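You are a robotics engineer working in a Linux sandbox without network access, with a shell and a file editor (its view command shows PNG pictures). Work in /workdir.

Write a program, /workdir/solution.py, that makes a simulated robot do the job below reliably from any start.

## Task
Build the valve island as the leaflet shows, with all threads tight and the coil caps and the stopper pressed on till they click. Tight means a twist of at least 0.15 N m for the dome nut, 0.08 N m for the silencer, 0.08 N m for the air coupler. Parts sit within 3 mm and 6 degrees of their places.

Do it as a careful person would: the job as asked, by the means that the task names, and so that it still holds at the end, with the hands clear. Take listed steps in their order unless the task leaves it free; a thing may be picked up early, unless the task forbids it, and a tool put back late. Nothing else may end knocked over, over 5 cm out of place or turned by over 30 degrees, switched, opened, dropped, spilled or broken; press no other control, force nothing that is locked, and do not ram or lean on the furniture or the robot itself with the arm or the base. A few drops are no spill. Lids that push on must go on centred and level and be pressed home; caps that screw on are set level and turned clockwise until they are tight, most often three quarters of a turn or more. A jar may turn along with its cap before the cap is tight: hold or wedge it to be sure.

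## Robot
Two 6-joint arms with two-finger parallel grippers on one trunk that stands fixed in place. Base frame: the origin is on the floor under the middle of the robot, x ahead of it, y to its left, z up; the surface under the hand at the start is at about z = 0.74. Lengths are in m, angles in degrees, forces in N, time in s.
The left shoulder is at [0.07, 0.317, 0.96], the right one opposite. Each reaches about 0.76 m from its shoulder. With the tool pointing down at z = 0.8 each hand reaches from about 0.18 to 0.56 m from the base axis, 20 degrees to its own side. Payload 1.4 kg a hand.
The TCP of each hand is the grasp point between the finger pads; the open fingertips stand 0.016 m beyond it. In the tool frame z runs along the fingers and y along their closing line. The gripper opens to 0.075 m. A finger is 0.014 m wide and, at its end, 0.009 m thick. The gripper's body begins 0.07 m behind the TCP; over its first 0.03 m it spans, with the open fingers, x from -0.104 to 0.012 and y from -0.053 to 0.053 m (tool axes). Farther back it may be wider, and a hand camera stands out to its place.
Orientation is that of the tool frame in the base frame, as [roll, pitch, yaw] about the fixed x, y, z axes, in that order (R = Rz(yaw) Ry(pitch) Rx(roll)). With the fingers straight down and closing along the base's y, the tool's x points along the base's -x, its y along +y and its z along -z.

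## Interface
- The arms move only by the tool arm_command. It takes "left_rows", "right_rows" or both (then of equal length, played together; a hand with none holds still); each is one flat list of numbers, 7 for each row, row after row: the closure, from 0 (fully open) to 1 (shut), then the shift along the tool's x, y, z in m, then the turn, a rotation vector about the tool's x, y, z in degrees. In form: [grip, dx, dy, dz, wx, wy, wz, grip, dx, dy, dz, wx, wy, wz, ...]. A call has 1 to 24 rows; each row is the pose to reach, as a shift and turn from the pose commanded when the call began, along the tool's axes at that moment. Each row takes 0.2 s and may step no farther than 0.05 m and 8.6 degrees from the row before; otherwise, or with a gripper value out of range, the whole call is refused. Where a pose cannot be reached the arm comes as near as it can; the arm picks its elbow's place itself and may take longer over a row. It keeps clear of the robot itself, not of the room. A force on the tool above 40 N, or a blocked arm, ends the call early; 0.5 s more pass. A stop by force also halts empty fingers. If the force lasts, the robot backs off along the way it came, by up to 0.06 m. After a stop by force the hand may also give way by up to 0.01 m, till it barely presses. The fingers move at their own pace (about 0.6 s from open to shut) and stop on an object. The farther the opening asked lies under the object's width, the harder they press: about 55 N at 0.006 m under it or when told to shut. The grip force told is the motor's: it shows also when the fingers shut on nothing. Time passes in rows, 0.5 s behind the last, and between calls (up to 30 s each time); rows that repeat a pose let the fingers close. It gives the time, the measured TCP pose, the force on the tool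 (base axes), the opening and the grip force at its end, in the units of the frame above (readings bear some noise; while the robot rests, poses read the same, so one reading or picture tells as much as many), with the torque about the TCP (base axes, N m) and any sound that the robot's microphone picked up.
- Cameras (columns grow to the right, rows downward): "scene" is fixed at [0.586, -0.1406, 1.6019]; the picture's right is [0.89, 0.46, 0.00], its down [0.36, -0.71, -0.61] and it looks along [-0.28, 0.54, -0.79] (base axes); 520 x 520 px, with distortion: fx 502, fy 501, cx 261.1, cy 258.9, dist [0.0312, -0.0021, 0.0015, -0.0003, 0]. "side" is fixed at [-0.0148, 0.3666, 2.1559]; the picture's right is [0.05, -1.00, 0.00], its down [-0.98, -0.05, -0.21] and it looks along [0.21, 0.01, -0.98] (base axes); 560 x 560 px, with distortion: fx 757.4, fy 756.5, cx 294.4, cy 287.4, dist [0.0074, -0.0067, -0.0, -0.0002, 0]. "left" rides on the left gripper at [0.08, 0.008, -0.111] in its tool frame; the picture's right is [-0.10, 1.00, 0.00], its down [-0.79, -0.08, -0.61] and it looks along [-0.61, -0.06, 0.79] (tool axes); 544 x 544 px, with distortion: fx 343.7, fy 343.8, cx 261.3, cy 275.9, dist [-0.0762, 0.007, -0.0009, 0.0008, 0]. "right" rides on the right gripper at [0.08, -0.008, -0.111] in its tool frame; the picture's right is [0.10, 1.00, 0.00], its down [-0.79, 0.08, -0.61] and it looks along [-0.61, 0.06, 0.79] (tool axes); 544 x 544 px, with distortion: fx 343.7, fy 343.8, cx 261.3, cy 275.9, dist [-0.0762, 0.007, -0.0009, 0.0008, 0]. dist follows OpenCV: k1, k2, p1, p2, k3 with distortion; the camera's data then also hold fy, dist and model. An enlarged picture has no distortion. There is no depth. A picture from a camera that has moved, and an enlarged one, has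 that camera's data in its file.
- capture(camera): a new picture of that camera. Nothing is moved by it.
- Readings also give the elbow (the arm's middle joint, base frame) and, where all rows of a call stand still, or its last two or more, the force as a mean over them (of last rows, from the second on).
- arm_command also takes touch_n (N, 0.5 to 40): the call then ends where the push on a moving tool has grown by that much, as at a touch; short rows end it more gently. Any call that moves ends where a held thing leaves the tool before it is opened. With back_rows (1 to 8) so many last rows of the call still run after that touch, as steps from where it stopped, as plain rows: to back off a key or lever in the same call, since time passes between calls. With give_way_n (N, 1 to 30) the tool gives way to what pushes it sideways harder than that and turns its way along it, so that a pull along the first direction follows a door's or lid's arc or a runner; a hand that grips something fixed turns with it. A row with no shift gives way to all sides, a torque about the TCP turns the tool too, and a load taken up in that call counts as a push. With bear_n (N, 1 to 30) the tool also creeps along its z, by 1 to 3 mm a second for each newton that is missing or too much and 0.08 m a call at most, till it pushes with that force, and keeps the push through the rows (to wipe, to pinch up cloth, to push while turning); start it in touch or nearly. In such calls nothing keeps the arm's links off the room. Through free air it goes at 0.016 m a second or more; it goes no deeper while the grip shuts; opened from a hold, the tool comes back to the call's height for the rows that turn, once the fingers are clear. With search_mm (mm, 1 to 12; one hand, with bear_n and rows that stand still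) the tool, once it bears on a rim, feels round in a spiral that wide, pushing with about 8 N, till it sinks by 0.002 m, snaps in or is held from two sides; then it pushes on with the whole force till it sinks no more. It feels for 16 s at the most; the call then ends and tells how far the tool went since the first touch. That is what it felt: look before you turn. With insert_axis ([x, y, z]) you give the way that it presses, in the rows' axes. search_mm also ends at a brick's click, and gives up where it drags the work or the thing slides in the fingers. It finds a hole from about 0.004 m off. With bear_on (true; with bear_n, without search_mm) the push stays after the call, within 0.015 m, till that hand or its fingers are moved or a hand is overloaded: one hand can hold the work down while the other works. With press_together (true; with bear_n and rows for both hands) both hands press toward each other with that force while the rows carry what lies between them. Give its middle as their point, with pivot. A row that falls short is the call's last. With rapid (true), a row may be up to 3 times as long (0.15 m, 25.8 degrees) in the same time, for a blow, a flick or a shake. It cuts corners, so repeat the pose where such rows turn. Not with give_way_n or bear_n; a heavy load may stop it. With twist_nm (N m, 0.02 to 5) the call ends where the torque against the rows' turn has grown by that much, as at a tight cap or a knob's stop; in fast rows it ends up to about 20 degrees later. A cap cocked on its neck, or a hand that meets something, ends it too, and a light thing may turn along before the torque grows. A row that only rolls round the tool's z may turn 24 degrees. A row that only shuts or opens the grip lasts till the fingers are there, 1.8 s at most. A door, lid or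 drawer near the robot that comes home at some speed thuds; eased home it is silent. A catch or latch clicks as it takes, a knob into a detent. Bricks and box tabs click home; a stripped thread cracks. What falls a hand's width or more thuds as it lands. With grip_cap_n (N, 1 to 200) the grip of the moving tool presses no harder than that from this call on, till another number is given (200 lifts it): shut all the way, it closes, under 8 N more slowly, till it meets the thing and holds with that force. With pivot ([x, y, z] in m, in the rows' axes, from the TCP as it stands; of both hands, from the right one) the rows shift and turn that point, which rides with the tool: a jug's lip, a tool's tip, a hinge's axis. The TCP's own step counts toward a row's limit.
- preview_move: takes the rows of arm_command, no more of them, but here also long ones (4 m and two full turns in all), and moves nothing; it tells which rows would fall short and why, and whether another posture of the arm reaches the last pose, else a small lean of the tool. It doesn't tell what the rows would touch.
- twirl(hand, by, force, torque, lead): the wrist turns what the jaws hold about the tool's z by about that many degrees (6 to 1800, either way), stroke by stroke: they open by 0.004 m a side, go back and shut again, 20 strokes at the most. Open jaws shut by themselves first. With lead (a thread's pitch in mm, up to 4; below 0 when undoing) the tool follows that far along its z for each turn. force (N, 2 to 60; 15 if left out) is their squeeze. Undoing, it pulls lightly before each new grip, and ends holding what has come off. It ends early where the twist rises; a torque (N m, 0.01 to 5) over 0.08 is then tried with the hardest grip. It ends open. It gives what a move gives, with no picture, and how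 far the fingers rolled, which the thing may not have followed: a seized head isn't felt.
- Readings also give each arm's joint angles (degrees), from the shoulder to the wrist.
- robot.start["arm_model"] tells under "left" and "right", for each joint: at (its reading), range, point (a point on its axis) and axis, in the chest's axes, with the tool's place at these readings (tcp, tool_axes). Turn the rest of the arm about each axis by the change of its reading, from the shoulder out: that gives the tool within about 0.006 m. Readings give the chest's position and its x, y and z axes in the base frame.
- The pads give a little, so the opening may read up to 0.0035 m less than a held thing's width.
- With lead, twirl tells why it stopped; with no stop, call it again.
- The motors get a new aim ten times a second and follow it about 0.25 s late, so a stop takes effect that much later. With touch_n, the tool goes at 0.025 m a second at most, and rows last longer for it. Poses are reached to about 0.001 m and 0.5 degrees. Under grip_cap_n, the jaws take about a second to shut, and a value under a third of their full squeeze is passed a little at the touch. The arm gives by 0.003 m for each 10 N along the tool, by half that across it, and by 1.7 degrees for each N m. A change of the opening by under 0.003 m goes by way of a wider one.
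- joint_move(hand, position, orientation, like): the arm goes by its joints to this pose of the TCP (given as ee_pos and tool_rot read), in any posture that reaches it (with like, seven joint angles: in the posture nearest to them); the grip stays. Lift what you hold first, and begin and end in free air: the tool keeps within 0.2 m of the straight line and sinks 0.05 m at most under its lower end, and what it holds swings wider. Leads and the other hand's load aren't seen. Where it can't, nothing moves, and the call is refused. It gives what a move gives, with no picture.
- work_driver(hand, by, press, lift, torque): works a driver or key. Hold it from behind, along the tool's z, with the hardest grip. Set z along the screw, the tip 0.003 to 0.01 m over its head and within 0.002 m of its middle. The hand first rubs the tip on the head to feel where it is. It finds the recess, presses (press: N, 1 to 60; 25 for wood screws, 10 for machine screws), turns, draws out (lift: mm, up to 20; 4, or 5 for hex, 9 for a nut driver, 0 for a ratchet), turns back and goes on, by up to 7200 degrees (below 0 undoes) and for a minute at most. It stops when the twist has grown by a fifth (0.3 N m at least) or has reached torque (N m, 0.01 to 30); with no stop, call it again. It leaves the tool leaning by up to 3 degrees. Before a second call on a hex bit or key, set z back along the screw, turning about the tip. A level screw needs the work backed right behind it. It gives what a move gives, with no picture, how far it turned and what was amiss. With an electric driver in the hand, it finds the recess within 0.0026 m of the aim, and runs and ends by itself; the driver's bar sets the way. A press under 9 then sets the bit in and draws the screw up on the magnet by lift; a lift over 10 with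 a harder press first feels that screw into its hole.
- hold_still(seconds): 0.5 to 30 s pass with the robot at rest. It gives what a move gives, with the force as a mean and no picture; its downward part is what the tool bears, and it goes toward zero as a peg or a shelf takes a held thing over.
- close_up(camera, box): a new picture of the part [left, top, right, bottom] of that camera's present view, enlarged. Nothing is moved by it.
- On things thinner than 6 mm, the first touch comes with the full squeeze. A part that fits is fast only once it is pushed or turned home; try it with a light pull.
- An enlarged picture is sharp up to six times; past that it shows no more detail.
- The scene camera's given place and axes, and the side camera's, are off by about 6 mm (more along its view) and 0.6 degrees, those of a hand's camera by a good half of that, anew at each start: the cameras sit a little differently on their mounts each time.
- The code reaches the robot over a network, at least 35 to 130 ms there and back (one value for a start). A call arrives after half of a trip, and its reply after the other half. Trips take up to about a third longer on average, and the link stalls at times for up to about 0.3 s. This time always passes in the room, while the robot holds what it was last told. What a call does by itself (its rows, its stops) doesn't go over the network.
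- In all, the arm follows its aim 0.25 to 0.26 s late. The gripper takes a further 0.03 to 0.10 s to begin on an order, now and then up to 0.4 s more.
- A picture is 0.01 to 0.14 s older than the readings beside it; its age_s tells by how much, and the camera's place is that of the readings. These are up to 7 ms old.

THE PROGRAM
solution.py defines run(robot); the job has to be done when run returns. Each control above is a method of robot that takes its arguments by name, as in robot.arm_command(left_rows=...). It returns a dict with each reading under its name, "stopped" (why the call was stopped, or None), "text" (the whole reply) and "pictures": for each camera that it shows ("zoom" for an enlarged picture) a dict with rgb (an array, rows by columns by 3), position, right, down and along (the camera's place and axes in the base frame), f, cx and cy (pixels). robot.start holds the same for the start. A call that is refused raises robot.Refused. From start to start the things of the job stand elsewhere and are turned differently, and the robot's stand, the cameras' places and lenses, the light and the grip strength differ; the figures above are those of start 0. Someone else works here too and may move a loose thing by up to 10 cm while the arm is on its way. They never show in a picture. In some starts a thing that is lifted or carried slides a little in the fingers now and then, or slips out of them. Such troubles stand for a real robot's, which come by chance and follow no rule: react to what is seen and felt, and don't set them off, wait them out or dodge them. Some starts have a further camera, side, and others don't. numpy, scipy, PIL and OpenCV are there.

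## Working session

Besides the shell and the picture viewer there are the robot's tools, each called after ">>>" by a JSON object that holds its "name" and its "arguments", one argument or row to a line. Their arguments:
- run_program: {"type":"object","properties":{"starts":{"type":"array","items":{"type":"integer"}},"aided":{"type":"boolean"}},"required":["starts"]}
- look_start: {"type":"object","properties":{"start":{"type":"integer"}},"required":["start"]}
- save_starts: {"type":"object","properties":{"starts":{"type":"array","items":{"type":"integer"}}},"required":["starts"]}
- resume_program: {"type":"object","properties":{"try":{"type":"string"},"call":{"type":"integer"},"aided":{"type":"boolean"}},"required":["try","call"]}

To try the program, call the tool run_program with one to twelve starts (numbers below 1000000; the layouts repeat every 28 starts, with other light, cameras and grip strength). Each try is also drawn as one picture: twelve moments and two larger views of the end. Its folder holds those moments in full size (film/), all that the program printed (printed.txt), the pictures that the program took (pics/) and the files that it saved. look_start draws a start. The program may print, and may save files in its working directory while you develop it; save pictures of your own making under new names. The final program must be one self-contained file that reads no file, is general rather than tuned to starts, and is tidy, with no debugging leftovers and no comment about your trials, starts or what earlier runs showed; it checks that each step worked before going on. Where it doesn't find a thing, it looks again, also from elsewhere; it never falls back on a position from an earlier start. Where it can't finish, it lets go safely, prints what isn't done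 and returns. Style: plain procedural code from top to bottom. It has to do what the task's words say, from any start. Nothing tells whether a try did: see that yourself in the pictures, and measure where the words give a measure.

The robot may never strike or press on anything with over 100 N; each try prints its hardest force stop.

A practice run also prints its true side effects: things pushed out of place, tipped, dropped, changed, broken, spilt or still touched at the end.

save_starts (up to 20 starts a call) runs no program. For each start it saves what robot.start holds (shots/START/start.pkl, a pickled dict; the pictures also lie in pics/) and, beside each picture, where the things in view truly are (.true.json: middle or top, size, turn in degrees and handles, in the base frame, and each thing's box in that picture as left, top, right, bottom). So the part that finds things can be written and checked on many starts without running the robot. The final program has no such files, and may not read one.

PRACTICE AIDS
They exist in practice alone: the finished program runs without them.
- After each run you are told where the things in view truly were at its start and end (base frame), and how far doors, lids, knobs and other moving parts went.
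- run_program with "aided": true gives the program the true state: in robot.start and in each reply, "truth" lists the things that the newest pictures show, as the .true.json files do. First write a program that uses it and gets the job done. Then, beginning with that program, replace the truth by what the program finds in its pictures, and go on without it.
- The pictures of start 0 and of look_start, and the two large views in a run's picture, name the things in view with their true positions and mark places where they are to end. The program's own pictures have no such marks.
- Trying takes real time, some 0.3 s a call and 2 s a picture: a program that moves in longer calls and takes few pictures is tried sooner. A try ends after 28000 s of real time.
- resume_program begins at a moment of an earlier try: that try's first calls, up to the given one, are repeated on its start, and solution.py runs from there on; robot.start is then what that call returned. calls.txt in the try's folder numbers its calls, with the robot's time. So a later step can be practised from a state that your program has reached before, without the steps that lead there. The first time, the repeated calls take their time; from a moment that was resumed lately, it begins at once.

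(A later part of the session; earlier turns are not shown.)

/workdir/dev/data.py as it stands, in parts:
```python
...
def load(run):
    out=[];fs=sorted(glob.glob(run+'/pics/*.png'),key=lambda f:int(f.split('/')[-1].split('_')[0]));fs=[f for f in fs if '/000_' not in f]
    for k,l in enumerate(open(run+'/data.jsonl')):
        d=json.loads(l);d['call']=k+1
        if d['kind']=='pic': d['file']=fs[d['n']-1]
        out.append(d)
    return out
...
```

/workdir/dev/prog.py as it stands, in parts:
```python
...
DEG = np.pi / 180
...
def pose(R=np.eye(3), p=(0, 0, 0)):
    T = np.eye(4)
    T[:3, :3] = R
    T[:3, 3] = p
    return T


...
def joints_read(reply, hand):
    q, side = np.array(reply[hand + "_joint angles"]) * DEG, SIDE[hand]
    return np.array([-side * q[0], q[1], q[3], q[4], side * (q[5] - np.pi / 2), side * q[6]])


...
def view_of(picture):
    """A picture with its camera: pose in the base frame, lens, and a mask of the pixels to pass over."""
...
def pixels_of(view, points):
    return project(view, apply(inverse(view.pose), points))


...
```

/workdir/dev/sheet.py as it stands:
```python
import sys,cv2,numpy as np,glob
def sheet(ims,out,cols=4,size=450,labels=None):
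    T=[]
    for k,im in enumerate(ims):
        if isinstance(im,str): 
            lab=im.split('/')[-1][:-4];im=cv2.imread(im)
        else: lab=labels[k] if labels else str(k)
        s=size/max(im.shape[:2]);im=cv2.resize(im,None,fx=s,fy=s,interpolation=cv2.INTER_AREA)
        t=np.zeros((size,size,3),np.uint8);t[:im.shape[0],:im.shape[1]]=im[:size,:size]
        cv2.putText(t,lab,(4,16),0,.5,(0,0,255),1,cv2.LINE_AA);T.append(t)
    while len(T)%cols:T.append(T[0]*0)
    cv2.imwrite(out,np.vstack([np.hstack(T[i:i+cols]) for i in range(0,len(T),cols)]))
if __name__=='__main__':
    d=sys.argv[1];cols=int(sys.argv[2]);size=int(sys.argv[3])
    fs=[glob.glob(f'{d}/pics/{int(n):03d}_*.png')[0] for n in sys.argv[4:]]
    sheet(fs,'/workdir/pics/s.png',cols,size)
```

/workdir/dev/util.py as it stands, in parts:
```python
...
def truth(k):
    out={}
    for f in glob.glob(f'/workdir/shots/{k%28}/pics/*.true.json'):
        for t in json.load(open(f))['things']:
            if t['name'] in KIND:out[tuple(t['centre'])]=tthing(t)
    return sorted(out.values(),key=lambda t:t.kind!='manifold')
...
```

```bash
cd /workdir; cat src/e_calibration.py src/f_motion.py
```

```text
# ---------------------------------------------------------------- where the arms and the work truly are
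#
# One Kalman filter holds the errors of both arms and their cameras, the manifold's place,
# and the pose of the one part being handled (in the base frame, or in the tool's once it is held).

OFFSET, FLEX, SLACK, MOUNT, DRIFT, JITTER = (slice(k, k + 6) for k in range(0, 36, 6))
STAND = slice(36, 39)
ARM_STATE = {"left": slice(0, 39), "right": slice(39, 78)}
MANIFOLD, PART = slice(78, 81), slice(81, 87)
DRIFT_SIZE = np.array([0.08, 0.08, 0.1, 0.15, 0.15, 0.15]) * DEG
JITTER_SIZE = 0.045 * DEG
ARM_DOUBT = np.r_[np.full(6, 2.2 * DEG), np.array([0.01, 0.1, 0.15, 0.6, 0.6, 0.01]) * DEG, np.full(6, 0.05 * DEG),
                  np.full(3, 2.5 * MM), np.full(3, 0.35 * DEG), DRIFT_SIZE, np.full(6, JITTER_SIZE), np.array([1, 1, 2.5]) * MM]
ARM_USUAL = np.r_[np.zeros(12), np.array([0.1, 0.08, 0.05, 0.05, 0.08, 0.08]) * DEG, np.zeros(21)]


def camera_mount(hand, start):
    """The camera's nominal pose in the tool frame."""
    side = SIDE[hand]
    R = np.array([[-0.0974 * side, -0.7869, -0.6094], [0.9952, -0.077 * side, -0.0597 * side], [0, -0.6123, 0.7906]])
    u, _, vt = np.linalg.svd(R)
    return pose(u @ vt, [0.0804, 0.0078 * side, -0.1114])


def joint_error(x, hand, q, lean):
    """True joint angles less those read; lean tells which way each joint last turned."""
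    own = x[ARM_STATE[hand]]
    return own[OFFSET] + own[FLEX] * weight_torque(q) - own[SLACK] * lean + own[DRIFT] + own[JITTER]


def tool_pose(cell, hand, x=None, q=None):
    x, arm = cell.x if x is None else x, cell.arms[hand]
    q = arm.q if q is None else q
    return moved(forward(hand, q + joint_error(x, hand, q, arm.lean)), x[ARM_STATE[hand]][STAND])


def camera_in_tool(cell, hand, x=None):
    return cell.arms[hand].mount @ shift((cell.x if x is None else x)[ARM_STATE[hand]][MOUNT])


def camera_pose(cell, hand, x=None):
    return tool_pose(cell, hand, x) @ camera_in_tool(cell, hand, x)


def manifold_pose(cell, x=None):
    dx, dy, angle = (cell.x if x is None else x)[MANIFOLD]
    return cell.manifold_start @ pose(turn(2, angle), [dx, dy, 0])


def part_pose(cell, x=None):
    x = cell.x if x is None else x
    T = cell.part_start @ shift(x[PART])
    return T if cell.holder is None else tool_pose(cell, cell.holder, x) @ T


def joints_for(cell, hand, T, lean=0.0):
    """The joint readings at which the tool truly stands at T (one pose or many)."""
    T = T.copy()
    T[..., :3, 3] -= cell.x[ARM_STATE[hand]][STAND]
    true = backward(hand, T)
    x = cell.x.copy()
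    x[ARM_STATE[hand]][JITTER] = 0
    q = true - joint_error(x, hand, true, lean)
    q = true - joint_error(x, hand, q, lean)
    q[..., 2] = np.where(true[..., 2] > 14 * DEG, q[..., 2], 0)
    return q


def restart(cell, where, covariance):
    cell.x[where] = 0
    cell.P[where, :] = cell.P[:, where] = 0
    cell.P[where, where] = covariance


def set_manifold(cell, T, doubt):
    cell.manifold_start = pose(turn(2, np.arctan2(T[1, 0], T[0, 0])), [T[0, 3], T[1, 3], TABLE])
    restart(cell, MANIFOLD, np.diag([doubt, doubt, doubt / 0.15]) ** 2)


def set_part(cell, T, doubt):
    """Starts to follow a part that is not held; doubt is given along and about the base axes."""
    to_own = np.kron(np.eye(2), T[:3, :3].T)
    cell.part_start, cell.holder = T, None
    restart(cell, PART, to_own @ np.diag(doubt) ** 2 @ to_own.T)


def reframe_part(cell, holder):
    """Hands the followed part over to a hand's frame, or back to the base frame."""
    def in_new_frame(x):
        return part_pose(cell, x) if holder is None else inverse(tool_pose(cell, holder, x)) @ part_pose(cell, x)
    start = in_new_frame(cell.x)
    change = np.eye(len(cell.x))
    change[PART] = slope(lambda x: unshift(inverse(start) @ in_new_frame(x)), cell.x)
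    cell.P = change @ cell.P @ change.T
    cell.part_start, cell.holder = start, holder
    cell.x[PART] = 0


def loosen_part(cell, frame, doubt):
    """Admits that the part may have moved by about doubt along and about the axes of a frame, given in the base frame."""
    own = inverse(part_pose(cell)) @ frame
    A = slope(lambda x: unshift(own @ shift(x) @ inverse(own)), np.zeros(6)) * doubt
    cell.P[PART, PART] += A @ A.T


def age_calibration(cell, hand, travel):
    """After a move the errors that belong to one posture fade, and new ones come."""
    first = ARM_STATE[hand].start
    for where, keep, size in ((DRIFT, np.exp(-travel / (50 * DEG)), DRIFT_SIZE), (JITTER, np.exp(-travel / (0.3 * DEG)), np.full(6, JITTER_SIZE))):
        k = np.arange(where.start, where.stop) + first
        cell.x[k] *= keep
        cell.P[k, :] *= keep
        cell.P[:, k] *= keep
        cell.P[k, k] += size ** 2 * (1 - keep ** 2)


def learn(cell, misfit, H, pull=0.0, limit=np.inf):
    """Corrects the filter so that misfit(x) comes near zero, weighted by H, unless that strains it beyond limit."""
    x = cell.x
    for attempt in range(2):
        A = slope(misfit, x)
        gain = np.linalg.inv(np.eye(len(H)) + H @ A @ cell.P @ A.T)
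        gap = misfit(x) + A @ (cell.x - x)
        x = cell.x + cell.P @ A.T @ gain @ (pull - H @ gap)
    strain = gap @ gain @ H @ gap
    if strain < limit:
        P = cell.P - cell.P @ A.T @ gain @ H @ A @ cell.P
        cell.x, cell.P = x, (P + P.T) / 2
    return strain


def doubt_of(cell, place):
    """Covariance of a pose that depends on the filter's state, in that pose's own frame."""
    back = inverse(place(cell.x))
    A = slope(lambda x: unshift(back @ place(x)), cell.x)
    return A @ cell.P @ A.T


def learn_fit(cell, place, fit, limit=np.inf):
    """Takes in an edge fit; place(x) is the pose in the camera's frame that the filter expects."""
    middle = fit.edges.points.mean(0)
    size = np.sqrt((norm(fit.edges.points - middle) ** 2).mean())
    ray = middle - inverse(fit.pose)[:3, 3]
    floor = np.diag(np.r_[np.full(3, 0.1 * MM), np.full(3, 0.15 * MM / size + 0.05 * DEG)]) ** 2
    floor[:3, :3] += np.outer(ray, ray) * (0.1 * MM / size) ** 2
    about = slope(lambda x: unshift(pose(p=middle) @ shift(x) @ pose(p=-middle)), np.zeros(6))
    soften = np.linalg.inv(np.eye(6) + fit.H @ about @ floor @ about.T)
    back = inverse(fit.pose)
    return learn(cell, lambda x: unshift(back @ place(x)), soften @ fit.H, soften @ fit.pull, limit)


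# ---------------------------------------------------------------- moving the soft arms
#
# A joint rests off its command by a bias and by its friction. A second filter learns both for each arm,
# with the shifts that the controller adds to its aim, and each row is commanded that much beyond its goal.

LAG_USUAL = np.r_[np.zeros(15), np.array([0.33, 0.6, 0.45, 0.62, 0.62, 0.52]) * DEG, np.array([0.06, 0.05, 0.1]) * DEG]
LAG_DOUBT = np.r_[np.full(3, 3 * MM), np.full(3, 0.3 * DEG), np.array([0.1, 0.3, 0.3, 0.3, 0.3, 0.3, 0.06, 0.1, 0.5]) * DEG,
                  np.array([0.12, 0.25, 0.2, 0.2, 0.2, 0.2, 0.025, 0.03, 0.1]) * DEG]
AIM_LOST = np.diag(np.r_[np.full(3, 10 * MM), np.full(3, 1.5 * DEG)]) ** 2
PRESLIDING = 0.13 * DEG
WRIST_DELAY = np.array([0, 0, 0, 1, 1, 1]) * 0.4
NO_PUSH = np.zeros(6)


def lag_terms(q, lean):
    """The lag of each joint behind its command is this matrix times the arm's lag parameters."""
    load = np.diag(weight_torque(q))[:, 1:4]
    return np.hstack([np.zeros((6, 6)), np.eye(6), load, -np.diag(lean), -abs(load) * np.reshape(lean, (6, 1))])


def new_arm(hand, start):
    q = joints_read(start, hand)
    return Record(q=q, aim=forward(hand, q), lean=np.zeros(6), opening=FULL_OPENING, width=start[hand + "_gripper_width"],
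                  lag=LAG_USUAL.copy(), lag_doubt=np.diag(LAG_DOUBT) ** 2, mount=camera_mount(hand, start),
                  force=np.zeros(3), moment=np.zeros(3), calibrated=False, table=None)


def learn_lag(arm, hand, run_in, free):
    """Compares where the joints came to rest with their command; run_in is each joint's last one-way stretch."""
    command = backward(hand, arm.aim)
    friction = -lag_terms(arm.q, np.ones(6))[:, 15:] @ arm.lag[15:]
    if free:
        A = lag_terms(arm.q, arm.lean)
        A[:, :6] = np.linalg.pinv(jacobian(hand, command), 0.01)
        gap = arm.q - command - A @ arm.lag
        noise = np.diag(0.13 * DEG + friction * np.exp(-run_in / (0.7 * DEG))) ** 2
        if gap @ np.linalg.solve(A @ arm.lag_doubt @ A.T + noise, gap) > 18:
            arm.lag_doubt[:3, :3] += AIM_LOST[:3, :3]
        gain = arm.lag_doubt @ A.T @ np.linalg.inv(A @ arm.lag_doubt @ A.T + noise)
        arm.lag = arm.lag + gain @ gap
        arm.lag_doubt = arm.lag_doubt - gain @ A @ arm.lag_doubt
        arm.aim = pose(shift(arm.lag[:6])[:3, :3] @ arm.aim[:3, :3], arm.aim[:3, 3] + arm.lag[:3])
        arm.lag[:6] = 0
    bias = lag_terms(arm.q, np.zeros(6)) @ arm.lag
    felt = np.clip((backward(hand, arm.aim) + bias - arm.q) / np.maximum(friction, 0.1 * DEG), -1, 1)
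    arm.lean = np.where(run_in > 1.5 * DEG, arm.lean, felt) if free else felt


def take_readings(cell, reply):
    cell.clock = reply["clock"]
    for hand, arm in cell.arms.items():
        q = joints_read(reply, hand)
        age_calibration(cell, hand, norm(q - arm.q))
        arm.q, arm.width = q, reply[hand + "_gripper_width"]
        arm.force = np.array(reply.get(hand + "_mean force", reply[hand + "_ft_force"]))
        arm.moment = np.array(reply[hand + "_moment"])


def row(q, opening=None, push=NO_PUSH):
    """One row of a move: joint readings to reach, the fingers' opening, and a force and torque to exert."""
    return Record(q=q, opening=opening, push=push)


def drive(cell, hand, rows, free=True, **options):
    """Plays rows; free tells that they end touching nothing. Gives the replies' text and why it stopped."""
    arm = cell.arms[hand]
    q, lean, last, opening = arm.q, arm.lean, arm.aim, arm.opening
    steps, run_in, rate = [], np.zeros(6), np.zeros(6)
    reach = 3 if options.get("rapid") else 1
    for r in rows:
        step = r.q - q
        run_in = np.where(step * lean >= 0, run_in, 0) + abs(step)
        q, lean = r.q, np.clip(lean + step / PRESLIDING, -1, 1)
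        command = q - lag_terms(q, lean) @ arm.lag + WRIST_DELAY * step * (r is not rows[-1])
        if r.push.any():
            command = command + jacobian(hand, q).T @ r.push / STIFFNESS
        goal = forward(hand, np.clip(command, LOWEST - [0, 0, 6 * DEG, 0, 0, 0], HIGHEST))
        opening = opening if r.opening is None else r.opening
        gap = unshift(inverse(last) @ goal)
        n = int(max(norm(gap[:3]) / 0.049, norm(gap[3:]) / (8.5 * DEG)) / reach) + 1
        steps += [(last @ shift(gap * (k + 1) / n), opening) for k in range(n)]
        last = goal
    travel, text = norm(q - arm.q), ""
    for first in range(0, len(steps), 24):
        numbers, back, began = [], inverse(arm.aim), cell.clock
        for goal, opening in steps[first:first + 24]:
            x = unshift(back @ goal)
            numbers += [np.clip(1 - opening / FULL_OPENING, 0, 1), *x[:3], *(x[3:] / DEG)]
        reply = cell.robot.arm_command(**{hand + "_rows": [float(x) for x in numbers]}, **options)
        take_readings(cell, reply)
        arm.aim, arm.opening = goal, opening
        text += reply["text"]
        if reply["stopped"]:
            arm.aim = forward(hand, arm.q)
            arm.lag_doubt[:6, :6] += AIM_LOST
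            arm.lean = np.zeros(6)
            return Record(text=text, stopped=reply["stopped"])
    arm.lean = lean
    arm.lag_doubt += np.diag(np.r_[np.full(3, 0.2 * MM), np.zeros(3), np.full(6, 0.12 * DEG * np.sqrt(travel + 0.02)), np.zeros(12)]) ** 2
    learn_lag(arm, hand, run_in, free)
    return Record(text=text, stopped=None)


def straight(cell, hand, start, end, steps):
    """Joint readings along a straight line between two true tool poses; steps are fractions of the way."""
    turning = unshift(inverse(start) @ end)[3:]
    poses = np.array([pose(start[:3, :3] @ shift([0, 0, 0, *turning * k])[:3, :3], start[:3, 3] + (end - start)[:3, 3] * k)
                      for k in [0.0, *steps]])
    lean = np.clip(np.diff(joints_for(cell, hand, poses), axis=0) / PRESLIDING, -1, 1)
    return list(joints_for(cell, hand, poses[1:], lean))


def paced(length, first, top, last):
    """Fractions of a way for rows whose steps grow from first up to top and shrink again to last."""
    marks, step = [0.0], first / 2
    while marks[-1] < length:
        step = min(2 * step, top, max(last, (length - marks[-1]) / 2.2))
        marks.append(marks[-1] + step)
    return np.array(marks[1:] or [1.0]) / (marks[-1] or 1.0)


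def swing(hand, start, end):
    """Joint readings on the direct way between two postures, one for each row."""
    poses = [forward(hand, start + (end - start) * k / 6) for k in range(7)]
    gaps = np.array([unshift(inverse(a) @ b) for a, b in zip(poses, poses[1:])])
    n = int(6 * max(norm(gaps[:, :3]).max() / 0.045, norm(gaps[:, 3:]).max() / (7.8 * DEG))) + 1
    return [start + (end - start) * (k + 1) / n for k in range(n)]
```

```bash
cd /workdir; cat src/g_finding.py; cut -c1-200 src/c_colours.py | head -40; cat dev/util.py dev/gmm.py dev/build.py
```

```text
# ---------------------------------------------------------------- finding things

WANTED = {"gasket": 3, "valve": 3, "bar": 1, "nut": 2, "coil": 3, "cap": 3, "silencer": 2, "coupler": 1, "stopper": 1}
SUPPORTS = {"long rest": 6 * MM, "wide rest": 6 * MM, "holder": 16 * MM, "manifold": PLATE * MM}
SEARCH_ORDER = (("long rest", "wide rest"), ("holder",),
                ("gasket", "valve", "nut", "coil", "cap", "silencer", "coupler", "stopper"), ("bar", "driver"))


def table_colour(view, middle, reach):
    """The commonest colour in a square of the table's plane."""
    grid = np.stack(np.meshgrid(*[np.linspace(-reach, reach, 60)] * 2, [0]), -1).reshape(-1, 3)
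    pixels = pixels_of(view, grid + [middle[0], middle[1], TABLE])
    pixels = pixels[in_sight(view, pixels)].astype(int)
    if len(pixels) < 100:
        return None
    colours = cv2.blur(view.rgb, (3, 3))[pixels[:, 1], pixels[:, 0]].astype(float) + 1
    logs = np.log(colours)
    features = np.c_[logs.mean(1) / 0.2, np.diff(logs) / 0.02]
    near = norm(features[:, None] - features[::7]) < 1
    bright = logs[::7].mean(1) > np.percentile(logs.mean(1), 90) - 0.7
    mode = (near.sum(0) * bright * np.exp(features[::7, 1] * 0.25)).argmax()
    return np.median(colours[near[:, mode]], 0)


def resting(shape, up, yaw=0.0):
    """A model's pose with one of its own directions up, its lowest point at height 0."""
    R = turn(2, yaw) @ Rotation.align_vectors([UP], [up / norm(up)])[0].as_matrix()
    return pose(R, [0, 0, -(shape.corners @ R[2]).min()])


def resting_poses(kind):
    """Groups of poses, one group for each way that a thing may stand or lie."""
    shape = MODELS[kind]
    step = np.clip(9 * MM / shape.radius, 5 * DEG, 20 * DEG)
    groups = []
    for up in [UP, *shape.lying][kind == "driver":]:
        repeats = shape.symmetry if abs(up[2]) == 1 or kind == "bar" else 1
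        yaws = np.arange(0, 2 * np.pi / repeats - 1e-6, step) if repeats else [0]
        groups.append([spun(resting(shape, up), yaw, np.zeros(3)) for yaw in yaws])
    return groups


RESTING = {kind: resting_poses(kind) for kind in MODELS}


def middle_of(thing):
    return apply(thing.pose, MODELS[thing.kind].middle)


def support_levels(view, pixel, things):
    """The heights at which something seen at a pixel may stand."""
    levels = []
    for thing in things:
        if thing.kind in SUPPORTS:
            own = apply(inverse(thing.pose), on_level(view, pixel, TABLE + SUPPORTS[thing.kind] + 5 * MM)[0])
            if (abs(own[:2]) < MODELS[thing.kind].corners[:, :2].max(0) + 5 * MM).all():
                levels.append(TABLE + SUPPORTS[thing.kind])
    return [TABLE] + levels


def explain_blob(view, kind, pixel, things):
    """The best pose of one kind of thing for a blob of its tell-tale colour."""
    shape = MODELS[kind]
    marks = [s for s in shape.solids if s.stuff in shape.sign]
    anchor = np.average([s.middle for s in marks], 0, [s.radius ** 2 for s in marks])
    reach = 7 * MM + 0.35 * max(s.radius for s in marks)
    middle = on_level(view, pixel, TABLE + anchor[2])[0]
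    patch = evidence_near(view, shape, middle, reach, things, norm(anchor - shape.middle) + 6 * MM)
    found = []
    for level in [TABLE] if kind in SUPPORTS else support_levels(view, pixel, things):
        for k, group in enumerate(RESTING[kind]):
            height = level + apply(group[0], anchor)[2]
            at = on_level(view, pixel, height)[0]
            starts = [moved(T, at - apply(T, anchor)) for T in group]
            score, T = match(patch, shape, starts, reach, [0, 0, 0, 0], 0)
            found.append((score * (0.93 if k else 1) * (1 if level == TABLE else 0.98), k, T))
    found.sort(key=lambda entry: -entry[0])
    if found[0][0] <= 0:
        return None
    results = []
    for score, k, T in [entry for entry in found[:2] if entry[0] > 0.8 * found[0][0]]:
        score, T = match(patch, shape, [T], 2 * MM, [0, 0, 0, 6 * MM / shape.radius], 14)
        results.append((score * (0.93 if k else 1), T))
    thing = Record(kind=kind, pose=max(results, key=lambda r: r[0])[1], placed=False, misses=0, reach=reach)
    if kind in WANTED and crowded(thing, things):
        thing.pose = match(patch, shape, [thing.pose], 2 * MM, [6 * MM, *[min(8 * MM / shape.radius, 0.2)] * 3], 60)[1]
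    thing.rating = judge(patch, shape, thing.pose)
    return thing


def convincing(rating):
    return rating.seen > 0.3 and rating.fit > 0.62 + 0.15 * (1 - rating.seen) and rating.spill < 0.3 and rating.worth > 0


def rate(view, thing, others, reach=0.0):
    """Judges a thing in a view, after sliding it by up to reach onto its colours."""
    shape = MODELS[thing.kind]
    patch = evidence_near(view, shape, middle_of(thing), reach + 2 * MM, others)
    T = match(patch, shape, [thing.pose], reach, [0, 0, 0, 0], 0)[1] if reach else thing.pose
    return judge(patch, shape, T), T


def blobs(view, codes, stuff, things, least, most):
    """Middles of the blobs of one stuff that lie on the table within reach and that no known thing explains."""
    known = paint_things(view, things)
    fits = FITS[STUFFS[stuff], codes]
    kernel = np.ones((3, 3), np.uint8)
    explained = cv2.dilate(((known > 0) & (FITS[known, codes] > 0.3 * fits)).astype(np.uint8), kernel)
    explained |= cv2.dilate((known == STUFFS[stuff]).astype(np.uint8), kernel, iterations=2)
    mask = cv2.morphologyEx(((fits > 0.6) & (explained == 0) & (view.hidden == 0)).astype(np.uint8), cv2.MORPH_OPEN, kernel)
    _, _, boxes, middles = cv2.connectedComponentsWithStats(mask)
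    ground = (FITS[STUFFS["table"], codes] > 0.5) | (paint_things(view, [t for t in things if t.kind != "leaflet"]) > 0)
    for (x, y, w, h, area), pixel in zip(boxes[1:], middles[1:]):
        place = on_level(view, pixel, TABLE + 0.01)[0]
        per_metre = view.f[0] / norm(place - view.pose[:3, 3])
        if not least < area / (per_metre * MM) ** 2 < most or min(norm((place - shoulder(hand))[:2]) for hand in SIDE) > 0.95:
            continue
        m = int(0.04 * per_metre)
        box = np.s_[max(y - m, 0):y + h + m, max(x - m, 0):x + w + m]
        if ground[box].sum() > 0.25 * (view.hidden[box] == 0).sum():
            yield pixel


def discover(view, things, groups=SEARCH_ORDER):
    """New things that a view shows, besides the known ones."""
    codes = colour_codes(cv2.blur(view.rgb, (3, 3)), view.table)
    new = []
    for kinds in groups:
        guesses = []
        for stuff in {MODELS[kind].sign[0] for kind in kinds}:
            least = 500 if stuff in ("wood", "slate") else 150 if stuff == "black" else 14
            for pixel in blobs(view, codes, stuff, things + new, least, 16000):
                guesses += [explain_blob(view, kind, pixel, things + new) for kind in kinds if stuff in MODELS[kind].sign]
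        for guess in sorted((g for g in guesses if g and convincing(g.rating)), key=lambda g: -g.rating.worth * g.rating.fit ** 2):
            guess.rating = rate(view, guess, things + new)[0]
            if convincing(guess.rating):
                new.append(guess)
    return new


def find_leaflet(view, things):
    """The leaflet stands beyond the work and faces it."""
    shape, work = MODELS["leaflet"], things[0].pose
    away = work[:3, 1] * np.sign(work[0, 1])
    middle = work[:3, 3] + 0.35 * away
    patch = evidence_near(view, shape, middle + 0.1 * UP, 0.15, things)
    heading = np.arctan2(away[1], away[0]) - np.pi / 2
    starts = [pose(turn(2, heading + angle * DEG), middle + back * away) for angle in range(-20, 21, 5) for back in (-0.04, 0.04)]
    T = match(patch, shape, starts, 0.07, [0, 0, 0, 4 * DEG], 25)[1]
    return Record(kind="leaflet", pose=T, placed=False, misses=0, rating=judge(patch, shape, T))


# ---------------------------------------------------------------- things as obstacles

def columns_of(thing):
    """Upright columns that hold a thing: x, y, cosine and sine of the turn, half sizes, rounding, top."""
    solids, T = MODELS[thing.kind].solids, thing.pose
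    if thing.kind == "leaflet":
        solids = [block(-211, 211, 150 * k / 8, 220, 0, 260 * (k + 1) / 8, "white") for k in range(8)]
    columns = []
    for solid in solids:
        corners = apply(T, solid.corners)
        if solid.round is not None and abs(T[2, 2]) > 0.99:
            columns.append([*corners.mean(0)[:2], 1, 0, 0, 0, solid.round[2:].max(), corners[:, 2].max()])
            continue
        (x, y), (w, h), angle = cv2.minAreaRect((corners[:, :2] / MM).astype(np.float32))
        columns.append([x * MM, y * MM, np.cos(angle * DEG), np.sin(angle * DEG), w * MM / 2, h * MM / 2, 0, corners[:, 2].max()])
    return np.array(columns)


def gap_to(columns, points):
    """How far each point is from the nearest column."""
    dx, dy = points[..., :1] - columns[:, 0], points[..., 1:2] - columns[:, 1]
    a = abs(dx * columns[:, 2] + dy * columns[:, 3]) - columns[:, 4]
    b = abs(dy * columns[:, 2] - dx * columns[:, 3]) - columns[:, 5]
    aside = np.hypot(np.maximum(a, 0), np.maximum(b, 0)) + np.minimum(np.maximum(a, b), 0) - columns[:, 6]
    return np.maximum(aside, points[..., 2:] - columns[:, 7]).min(-1, initial=1.0)


def crowded(thing, things):
    """Whether a thing lies so near another that it may rest on it."""
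    others = [columns_of(t) for t in things if t is not thing and t.kind != "leaflet"]
    corners = apply(thing.pose, MODELS[thing.kind].corners)
    points = np.vstack([corners + (corners[::-1] - corners) * k for k in np.linspace(0, 0.5, 8)]) * [1, 1, 0]
    return bool(others) and gap_to(np.vstack(others), points).min() < 2 * MM


# Colour clusters of each stuff, against the table: weight, brightness and two hues, and the root of their covariance.
COLOURS = {
    "table": [(0.39, -0.53, 0.09, -0.13, 0.15, -0.06, 0.17, 0.00, -0.02, 0.14),
              (4.61, -0.01, -0.05, -0.07, 0.15, 0.00, 0.11, 0.00, -0.01, 0.12)],
    "floor": [(1.00, -0.18, 0.61, 0.00, 0.25, 0.00, 0.12, 0.00, 0.00, 0.13)],
    "hole": [(0.26, -1.65, 0.15, -0.17, 0.17, 0.00, 0.25, -0.01, -0.01, 0.24),
             (0.34, -0.80, 0.15, -0.33, 0.49, 0.02, 0.16, 0.01, 0.02, 0.18)],
    "alu": [(0.13, -0.42, 0.06, -0.23, 0.18, -0.06, 0.18, -0.02, -0.02, 0.13),
            (0.87, 0.24, 0.17, -0.35, 0.15, 0.02, 0.10, 0.06, 0.02, 0.14)],
    "steel": [(0.40, -0.49, 0.09, -0.42, 0.15, -0.01, 0.15, 0.00, 0.03, 0.17),
              (0.60, -0.09, 0.14, -0.37, 0.29, 0.03, 0.12, 0.06, 0.01, 0.14)],
    "white": [(0.39, -0.10, 0.21, 0.13, 0.25, 0.03, 0.13, 0.03, 0.03, 0.16),
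              (0.61, 0.36, 0.25, 0.04, 0.15, 0.01, 0.13, -0.02, 0.04, 0.15)],
    "blue": [(0.84, -0.69, -1.46, -1.99, 0.22, -0.04, 0.22, -0.03, 0.11, 0.11),
             (0.16, -0.65, -0.87, -1.52, 0.26, 0.06, 0.21, 0.04, 0.11, 0.15)],
    "brass": [(0.28, -0.48, 1.00, 1.72, 0.22, -0.04, 0.18, -0.07, 0.17, 0.21),
              (0.72, -0.46, 1.27, 2.27, 0.27, -0.09, 0.14, -0.09, 0.10, 0.19)],
    "green": [(0.21, -0.58, -1.78, 1.30, 0.29, 0.14, 0.25, -0.11, -0.19, 0.14),
              (0.79, -0.46, -2.23, 1.69, 0.13, 0.01, 0.16, -0.01, -0.09, 0.11)],
    "black": [(0.09, -1.11, 0.26, 0.07, 0.23, 0.21, 0.36, 0.18, 0.30, 0.25),
              (0.91, -0.92, 0.13, -0.29, 0.23, 0.02, 0.17, -0.02, -0.05, 0.20)],
    "amber": [(0.23, -0.51, 1.40, 1.77, 0.32, -0.04, 0.17, 0.00, 0.20, 0.17),
              (0.77, -0.27, 1.59, 2.23, 0.24, -0.04, 0.12, 0.01, 0.08, 0.16)],
    "orange": [(0.37, -0.70, 2.22, 1.74, 0.24, -0.07, 0.27, -0.06, 0.38, 0.19),
               (0.63, -0.27, 2.32, 2.11, 0.13, -0.02, 0.13, -0.03, 0.07, 0.20)],
    "copper": [(1.00, -0.55, 1.75, 1.98, 0.23, -0.03, 0.14, 0.03, 0.01, 0.15)],
    "red": [(1.00, -0.83, 2.64, 0.23, 0.23, -0.03, 0.19, -0.02, 0.05, 0.17)],
    "wood": [(1.00, -0.03, 1.06, 1.53, 0.16, -0.03, 0.17, 0.00, 0.03, 0.16)],
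    "slate": [(1.00, -0.32, -0.06, -0.37, 0.20, 0.00, 0.14, 0.00, -0.01, 0.19)],
}
import sys,pickle,json,time,glob,os;sys.path.insert(0,'/workdir/dev')
import build;build.build()
from prog import *
import prog
from sheet import sheet
np.set_printoptions(precision=2,suppress=True,linewidth=170)
KIND={'valve manifold':'manifold','valve gasket':'gasket','air valve':'valve','solenoid coil':'coil','clamp bar':'bar','coil cap':'cap','dome nut':'nut','silencer':'silencer','air coupler':'coupler'}
def tthing(t):
    k=KIND[t['name']];m=MODELS[k];R=turn(2,t['yaw']*DEG);p=np.array(t['centre'])-R@m.middle;p[2]=t['foot_top_z'][0];return Record(kind=k,pose=pose(R,p),tilt=t['tilt'],centre=np.array(t['centre']),placed=False,misses=0)
def truth(k):
    out={}
    for f in glob.glob(f'/workdir/shots/{k%28}/pics/*.true.json'):
        for t in json.load(open(f))['things']:
            if t['name'] in KIND:out[tuple(t['centre'])]=tthing(t)
    return sorted(out.values(),key=lambda t:t.kind!='manifold')
def overlay(v,things,k=1,text=True):
    im=cv2.resize(v.rgb[:,:,::-1],None,fx=k,fy=k,interpolation=cv2.INTER_CUBIC);u=Record(**vars(v));u.f=v.f*k;u.c=(v.c+.5)*k-.5
    for t in things:
        c=paint(np.zeros(im.shape[:2],np.uint8),u,MODELS[t.kind],t.pose);e=(cv2.dilate(c,np.ones((2,2)))!=cv2.erode(c,np.ones((2,2))));im[e]=(255,0,255)
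        if text and e.any():
            p=pixels_of(u,middle_of(t));r=getattr(t,'rating',None);cv2.putText(im,t.kind+('' if r is None else ' %d/%d'%(r.fit*100,r.spill*100)),(int(p[0])+8,int(p[1])-8),0,.5,(0,255,255),1,cv2.LINE_AA)
    return im
def show_edges(v,e,k=1):
    im=cv2.resize(v.rgb[:,:,::-1],None,fx=k,fy=k,interpolation=cv2.INTER_CUBIC)
    for p in e.pixels: cv2.circle(im,tuple(int(round(((x+.5)*k-.5)*16)) for x in p),10,(0,0,255),-1,cv2.LINE_AA,4)
    return im
import numpy as np
def fitmix(X,k,floor=(.08,.08,.08)):
    rng=np.random.default_rng(0);X=X[rng.permutation(len(X))[:8000]];o=np.argsort(X[:,0]);mu=np.array([X[c].mean(0) for c in np.array_split(o,k)]);C=np.array([np.cov(X.T)]*k);w=np.ones(k)/k
    for it in range(60):
        d=np.array([np.einsum('ni,ij,nj->n',X-m,np.linalg.inv(c),X-m) for m,c in zip(mu,C)]);p=w[:,None]/np.sqrt(np.linalg.det(C))[:,None]*(1+d/8)**-5.5
        r=p/(p.sum(0)+2e-2);u=r*11/(8+d);w=r.sum(1)/r.sum();mu=(u@X)/u.sum(1)[:,None]
        C=np.array([((X-m).T*a)@(X-m)/b.sum()+np.diag(floor)**2 for m,a,b in zip(mu,u,r)])
    return [[a,*m,*np.linalg.cholesky(c)[np.tril_indices(3)]] for a,m,c in zip(w,mu,C)]
def write(S,K={},W={}):
    out='''

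# Colour clusters of each stuff, against the table: weight, brightness and two hues, and the root of their covariance.
COLOURS = {
'''
    for n,X in S.items():
        rows=fitmix(X,K.get(n,2));t=[]
        for r in rows:r[0]*=W.get(n,1);t.append('('+', '.join(('%.2f'%x).replace('-0.00','0.00') for x in r)+')')
        out+='    "%s": ['%n+(',\n'+' '*(len(n)+9)).join(t)+'],\n'
    open('/workdir/src/c_colours.py','w').write(out+'}\n')
import glob
def source(): return ''.join(open(f).read() for f in sorted(glob.glob('/workdir/src/*.py')))
def build(path='/workdir/dev/prog.py'): open(path,'w').write(source())
if __name__=='__main__': build()
```

View /workdir/start0/pics/000_scene.png

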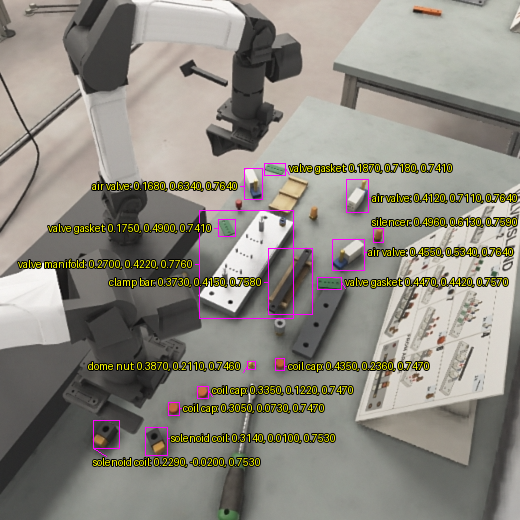

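```bash
cd /workdir; ls; ls runs; ls runs/005_start0 | head; ls runs/005_start0/pics | head -20; cat dev/data.py dev/exp2.py dev/sheet.py dev/truecam.py dev/colour0.py; ls pics
```

```text
dev
pics
runs
shots
solution.py
src
start0
003_start0
004_start16
004_start18
004_start20
004_start7
005_start16
005_start19
005_start3
006_start16
007_start16
008_start16
009_start16
import json,glob,cv2,numpy as np
def load(run):
    out=[];fs=sorted(glob.glob(run+'/pics/*.png'),key=lambda f:int(f.split('/')[-1].split('_')[0]));fs=[f for f in fs if '/000_' not in f]
    for k,l in enumerate(open(run+'/data.jsonl')):
        d=json.loads(l);d['call']=k+1
        if d['kind']=='pic': d['file']=fs[d['n']-1]
        out.append(d)
    return out
def pic(d):
    p={k:(np.array(v) if isinstance(v,list) else v) for k,v in d['pic'].items()};p['rgb']=cv2.imread(d['file'])[:,:,::-1].copy();return p
from base0 import *
from eng0 import *
from cal2 import torque
import pickle
x,Tc=pickle.load(open('/workdir/dev/cal16.pkl','rb'))
def cam(a):return fk('left',a+x[:6]+x[12:18]*torque('left',a))@Tc@shift(x[6:12])
def run(robot):
    g=Rig(robot);h='left';rng=np.random.default_rng(0)
    v0=view_of(robot.start['pictures']['left'])
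    g.jmove('right',fk('right',np.array([-70,0,100,70,0,0])*D))
    things=dict(coupler=(.27,.41,.76,.03),silencer=(.281,.267,.76,.03),stopper=(.575,.458,.752,.025),nut=(.426,.347,.746,.016),coil=(.36,.156,.753,.032),cap=(.365,.076,.747,.02),
      valve=(.462,.546,.76,.05),gasket=(.495,.473,.741,.033),bar=(.608,.226,.744,.1),rest1=(.477,.36,.746,.075),rest2=(.362,.6,.746,.075),holder=(.557,.33,.75,.11),driver=(.56,.06,.755,.14),
      post=(.343,.43,.79,.035),fitting=(.377,.468,.77,.022),pins=(.343,.35,.768,.03),hole=(.333,.232,.764,.016),ledge=(.387,.4,.765,.025))
    for name,(px,py,pz,rad) in things.items():
        p=np.array([px,py,pz]);used=[]
        C=[]
        for k in range(4000):
            T=down(p+[rng.uniform(-.25,.15),rng.uniform(-.2,.2),0],rng.uniform(-180,180),rng.uniform(-10,45),0);T[2,3]=rng.uniform(.835,.95)
            a=ik(h,T,5*D)
            if a is None:continue
            c=T@Tc;q=apply(inv(c),p[None])[0];u=project(v0,q);r=rad*344/q[2]
            if q[2]<.1 or c[2,3]<.86 or (c[0,3]<.2 and c[2,3]<.98) or T[0,3]<.24 or u[1]-r<0 or u[1]+r>245 or u[0]-r<0 or u[0]+r>543:continue
            d=c[:3,3]-p;C.append((T,d/np.linalg.norm(d),np.linalg.norm(d)))
        for k in range(4):
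            if not C:break
            def cost(c):
                s=c[2]*4+(abs(c[1][2]-1) if k==0 else c[1][2]*1.5)
                return s+sum(max(0,c[1]@u-.6)*3 for u in used)
            T,u,_=min(C,key=cost);used.append(u)
            up=g.aim[h].copy();a=ik(h,up,-1);b=ik(h,T);Ts=g.jpath(h,a,b)
            if min(X[2,3] for X in Ts)<.83 or min((X@Tc)[0,3] for X in Ts)<.18:
                g.jgo(h,down((.36,.3,.93),0,15))
            g.jgo(h,T,hold=2);c=cam(joints(g.r,h));q=apply(inv(c),p[None])[0];u=project(v0,q);r=rad*344/q[2]
            g.shot(h,name=name,C=c,at=p);g.shot(h,np.clip([u[0]-r,u[1]-r,u[0]+r,u[1]+r],0,543).tolist(),name=name,C=c,at=p)
    g.jgo(h,down((.36,.3,.95),0,15))
    vs=view_of(robot.start['pictures']['side'])
    for roll in(0,90,-90):
        T=down((.52,.3,1.12),0,90)@pose(rz(roll*D));g.jgo(h,T,hold=2)
        for grip in((0,.5,1) if roll==0 else(0,)):
            g.play(h,[T]*4,grip=grip);a=joints(g.r,h);Tt=fk(h,a+x[:6]+x[12:18]*torque('left',a))
            for o,rad in(((-.01,0,-.07),.14),((-.02,0,-.03),.07)):
                q=apply(inv(vs.T)@Tt,np.array([o]))[0];u=project(vs,q);r=rad*vs.f[0]/q[2]
                g.shot('side',[u[0]-r,u[1]-r,u[0]+r,u[1]+r],name='gripper',Tt=Tt)
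        g.play(h,[T]*4,grip=0)
    T=down((.4,.3,1.2),0,60);g.jgo(h,T,hold=2)
    for grip in(0,.2,.4,.6,.7,.8,.9,1):
        g.play(h,[T]*4,grip=grip);g.shot(h,name='fingers');g.shot(h,[150,180,390,420],name='fingers')
import sys,cv2,numpy as np,glob
def sheet(ims,out,cols=4,size=450,labels=None):
    T=[]
    for k,im in enumerate(ims):
        if isinstance(im,str): 
            lab=im.split('/')[-1][:-4];im=cv2.imread(im)
        else: lab=labels[k] if labels else str(k)
        s=size/max(im.shape[:2]);im=cv2.resize(im,None,fx=s,fy=s,interpolation=cv2.INTER_AREA)
        t=np.zeros((size,size,3),np.uint8);t[:im.shape[0],:im.shape[1]]=im[:size,:size]
        cv2.putText(t,lab,(4,16),0,.5,(0,0,255),1,cv2.LINE_AA);T.append(t)
    while len(T)%cols:T.append(T[0]*0)
    cv2.imwrite(out,np.vstack([np.hstack(T[i:i+cols]) for i in range(0,len(T),cols)]))
if __name__=='__main__':
    d=sys.argv[1];cols=int(sys.argv[2]);size=int(sys.argv[3])
    fs=[glob.glob(f'{d}/pics/{int(n):03d}_*.png')[0] for n in sys.argv[4:]]
    sheet(fs,'/workdir/pics/s.png',cols,size)
import sys,pickle,json;sys.path.insert(0,'/workdir/dev')
from eng0 import *;from sheet import sheet
from scipy.optimize import least_squares
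import itertools
def truecam(k,cam):
    S=pickle.load(open(f'/workdir/shots/{k}/start.pkl','rb'));v=view_of(S['pictures'][cam]);th=json.load(open(f'/workdir/shots/{k}/pics/000_{cam}.true.json'))['things']
    n=v.rgb.shape[0];th=[t for t in th if t.get('box') and min(t['box'])>0 and max(t['box'])<n-1 and t['tilt']==0]
    def res(x):
        r=[]
        for t in th:
            P=apply(pose(rz(t['yaw']*D),t['centre']),np.array(list(itertools.product((-.5,.5),repeat=3)))*t['size']);u=project(v,apply(inv(v.T@shift(x)),P))
            r+=list((u.min(0)+u.max(0))/2-(np.array(t['box'][:2])+t['box'][2:])/2)
        return np.r_[r,x/np.array([.01]*3+[.05]*3)*.3]
    s=least_squares(res,np.zeros(6),loss='soft_l1');v.T=v.T@shift(s.x);v.err=np.median(abs(s.fun));v.things=th;return v
if __name__=='__main__':
  ims=[]
  for k in (3,9,14,20,22,19):
    v=truecam(k,'side');m=json.load(open(f'/workdir/shots/{k}/pics/000_side.true.json'))['things'][0];M=pose(rz(m['yaw']*D),[*m['centre'][:2],.745])
    X,Y=np.meshgrid(np.arange(-.5,.7,.002),np.arange(.65,-.25,-.002));u=project(v,apply(inv(v.T)@M,np.stack([X,Y,0*X],-1)))
    im=cv2.remap(v.rgb[:,:,::-1],u[...,0].astype('f'),u[...,1].astype('f'),1)
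    for a in range(0,600,50):im[::4,a]=(0,0,255)
    for a in range(25,450,50):im[a,::4]=(0,0,255)
    ims.append(im);print(k,m['centre'],m['yaw'],v.err)
  cv2.imwrite('pics/s.png',np.vstack([np.hstack(ims[:3]),np.hstack(ims[3:])]))
# first colour samples: start pictures with truth, plus hand-picked boxes from close-ups
import sys,pickle,json;sys.path.insert(0,'/workdir/dev')
names='table floor hole alu steel white blue brass green black amber orange copper red wood slate grip'.split()
open('/workdir/src/c_colours.py','w').write('\nCOLOURS = '+repr({n:[[1,0,0,0,1,0,1,0,0,1]] for n in names})+'\n')
import build;build.build()
from prog import *
from truecam import truecam
from data import load,pic
KIND={'valve manifold':'manifold','valve gasket':'gasket','air valve':'valve','solenoid coil':'coil','clamp bar':'bar','coil cap':'cap','dome nut':'nut','silencer':'silencer'}
def thing(t):
    k=KIND[t['name']];m=MODELS[k];R=turn(2,t['yaw']*DEG);p=np.array(t['centre'])-R@m.middle;p[2]=t['foot_top_z'][0];return Record(kind=k,pose=pose(R,p))
S={n:[] for n in names};rng=np.random.default_rng(0)
for k in range(28):
  for cam in('scene','side','left','right'):
    v0=truecam(k,cam)
    if len(v0.things)<5 or v0.err>.6:continue
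    v=view_of(pickle.load(open(f'/workdir/shots/{k}/start.pkl','rb'))['pictures'][cam]);v.pose=v0.T
    th=[thing(t) for t in v0.things];can=paint_things(v,th)
    m=json.load(open(f'/workdir/shots/{k}/pics/000_scene.true.json'))['things'][0]
    if m['name']!='valve manifold':continue
    M=thing(m).pose@pose(turn(2,np.pi*(k==4)))
    px=pixels_of(v,apply(M,np.c_[rng.uniform(-.4,.4,3000),rng.uniform(-.09,.27,3000),np.zeros(3000)]));px=px[in_sight(v,px)].astype(int);px=px[can[px[:,1],px[:,0]]==0]
    c=v.rgb[px[:,1],px[:,0]];c=c[c.mean(1)>.6*np.percentile(c.mean(1),70)];tab=np.median(c,0);sh=shades(v.rgb,tab)
    s=sh[px[:,1],px[:,0]];S['table'].append(s[(abs(s[:,1:])<.35).all(1)&(s[:,0]>-.7)&(s[:,0]<.25)][:500])
    if cam=='scene':
        px=pixels_of(v,apply(M,np.c_[rng.uniform(-.4,.4,300),rng.uniform(-.3,-.2,300),np.zeros(300)]));px=px[in_sight(v,px)].astype(int);s=sh[px[:,1],px[:,0]];S['floor'].append(s[(s[:,0]>-.4)&(s[:,1]>.7)])
    for n in names[2:]:
        e=cv2.erode((can==STUFFS[n]).astype(np.uint8),np.ones((3,3)))>0;s=sh[e]
        if n not in('black','hole'):s=s[(s[:,0]>-.7)|(abs(s[:,1:]).max(1)>1.3)]
        S[n].append(s[rng.permutation(len(s))[:300]])
S={n:np.vstack(s) if s else np.zeros((0,3)) for n,s in S.items()}
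L=[d for d in load('/workdir/runs/006_start16') if d['kind']=='pic' and d['box']]
tab=None
for name,boxes in dict(stopper=[('table',20,250,100,330),('red',130,205,225,325)],coupler=[('steel',125,125,255,230),('steel',130,270,250,290),('brass',140,40,240,85),('hole',165,245,210,275)],silencer=[('copper',165,140,250,270),('brass',145,70,240,115)],
      holder=[('slate',230,150,300,175),('slate',300,105,345,135),('slate',75,235,130,250),('wood',110,130,170,145),('wood',175,85,225,110),('wood',252,20,275,60),('wood',150,110,200,125)],bar=[('slate',140,20,190,90),('slate',130,185,190,200)],post=[('steel',180,60,230,200),('steel',195,220,220,280),('hole',100,160,118,168)],
      coil=[('amber',220,70,270,180),('black',70,110,180,200),('hole',145,228,175,245)],cap=[('orange',130,30,260,190)],valve=[('brass',120,150,140,260),('blue',80,95,180,135),('white',200,120,300,230)]).items():
    z=[d for d in L if d['name']==name];im=cv2.resize(pic(z[min(2,len(z)-1)])['rgb'],(380,380),interpolation=cv2.INTER_AREA)
    for n,x0,y0,x1,y1 in boxes:
        c=im[y0:y1,x0:x1].reshape(-1,3)
        if tab is None:tab=np.median(c,0);print(tab)
        s=shades(c[rng.integers(len(c),size=400)],tab)+rng.normal(size=(400,3))*[.12,.1,.1];S[n]=np.vstack([S[n],s]);print(n,np.median(s,0).round(2))
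S['grip']=S['black'][:3000]+[.25,0,0]
pickle.dump(S,open('/workdir/dev/col0.pkl','wb'))
for n,s in S.items():print(n,len(s),np.percentile(s,[10,50,90],axis=0).T.round(2).tolist())
d_coupler.png
d_valve.png
leaf0.png
leaf1.png
leaf2.png
s.png
sc0.png
sc12.png
sc18.png
sc24.png
sc6.png
z.pngls: cannot access 'runs/005_start0': No such file or directory
ls: cannot access 'runs/005_start0/pics': No such file or directory
```

```bash
cd /workdir; cat > dev/t.py <<'E'
from util import *
from data import load,pic
ims=[]
for k in range(28):
    S=pickle.load(open(f'/workdir/shots/{k}/start.pkl','rb'));v=view_of(S['pictures']['scene']);m=truth(k)[0]
    print(k,v.pose[:3,3],m.pose[:2,3],round(np.degrees(np.arctan2(m.pose[1,0],m.pose[0,0]))),(joints_read(S,'left')/DEG).round(),(joints_read(S,'right')/DEG).round())
    if k in(0,3,6,10,15,19):
        if 'side' in S['pictures'] and k in (3,19):v=view_of(S['pictures']['side'])
        im=v.rgb[:,:,::-1].copy()
        for z,c in((.92,(0,0,255)),):
            P=pixels_of(v,np.array([[.14,-.4,z],[.14,.4,z],[-.2,.4,z],[-.2,-.4,z]]));cv2.polylines(im,[P.astype(np.int32)],True,c)
        ims.append(im)
sheet(ims,'pics/s.png',3,520)
L=load('runs/006_start16');print([d for d in L if d['kind']=='pic'][0]['pic'])
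E
cd /workdir; OMP_NUM_THREADS=1 PYTHONPATH=dev python dev/t.py
```

```text
Traceback (most recent call last):
  File "/workdir/dev/t.py", line 1, in <module>
    from util import *
  File "/workdir/dev/util.py", line 3, in <module>
    from prog import *
  File "/workdir/dev/prog.py", line 10, in <module>
    import cv2
ModuleNotFoundError: No module named 'cv2'
```

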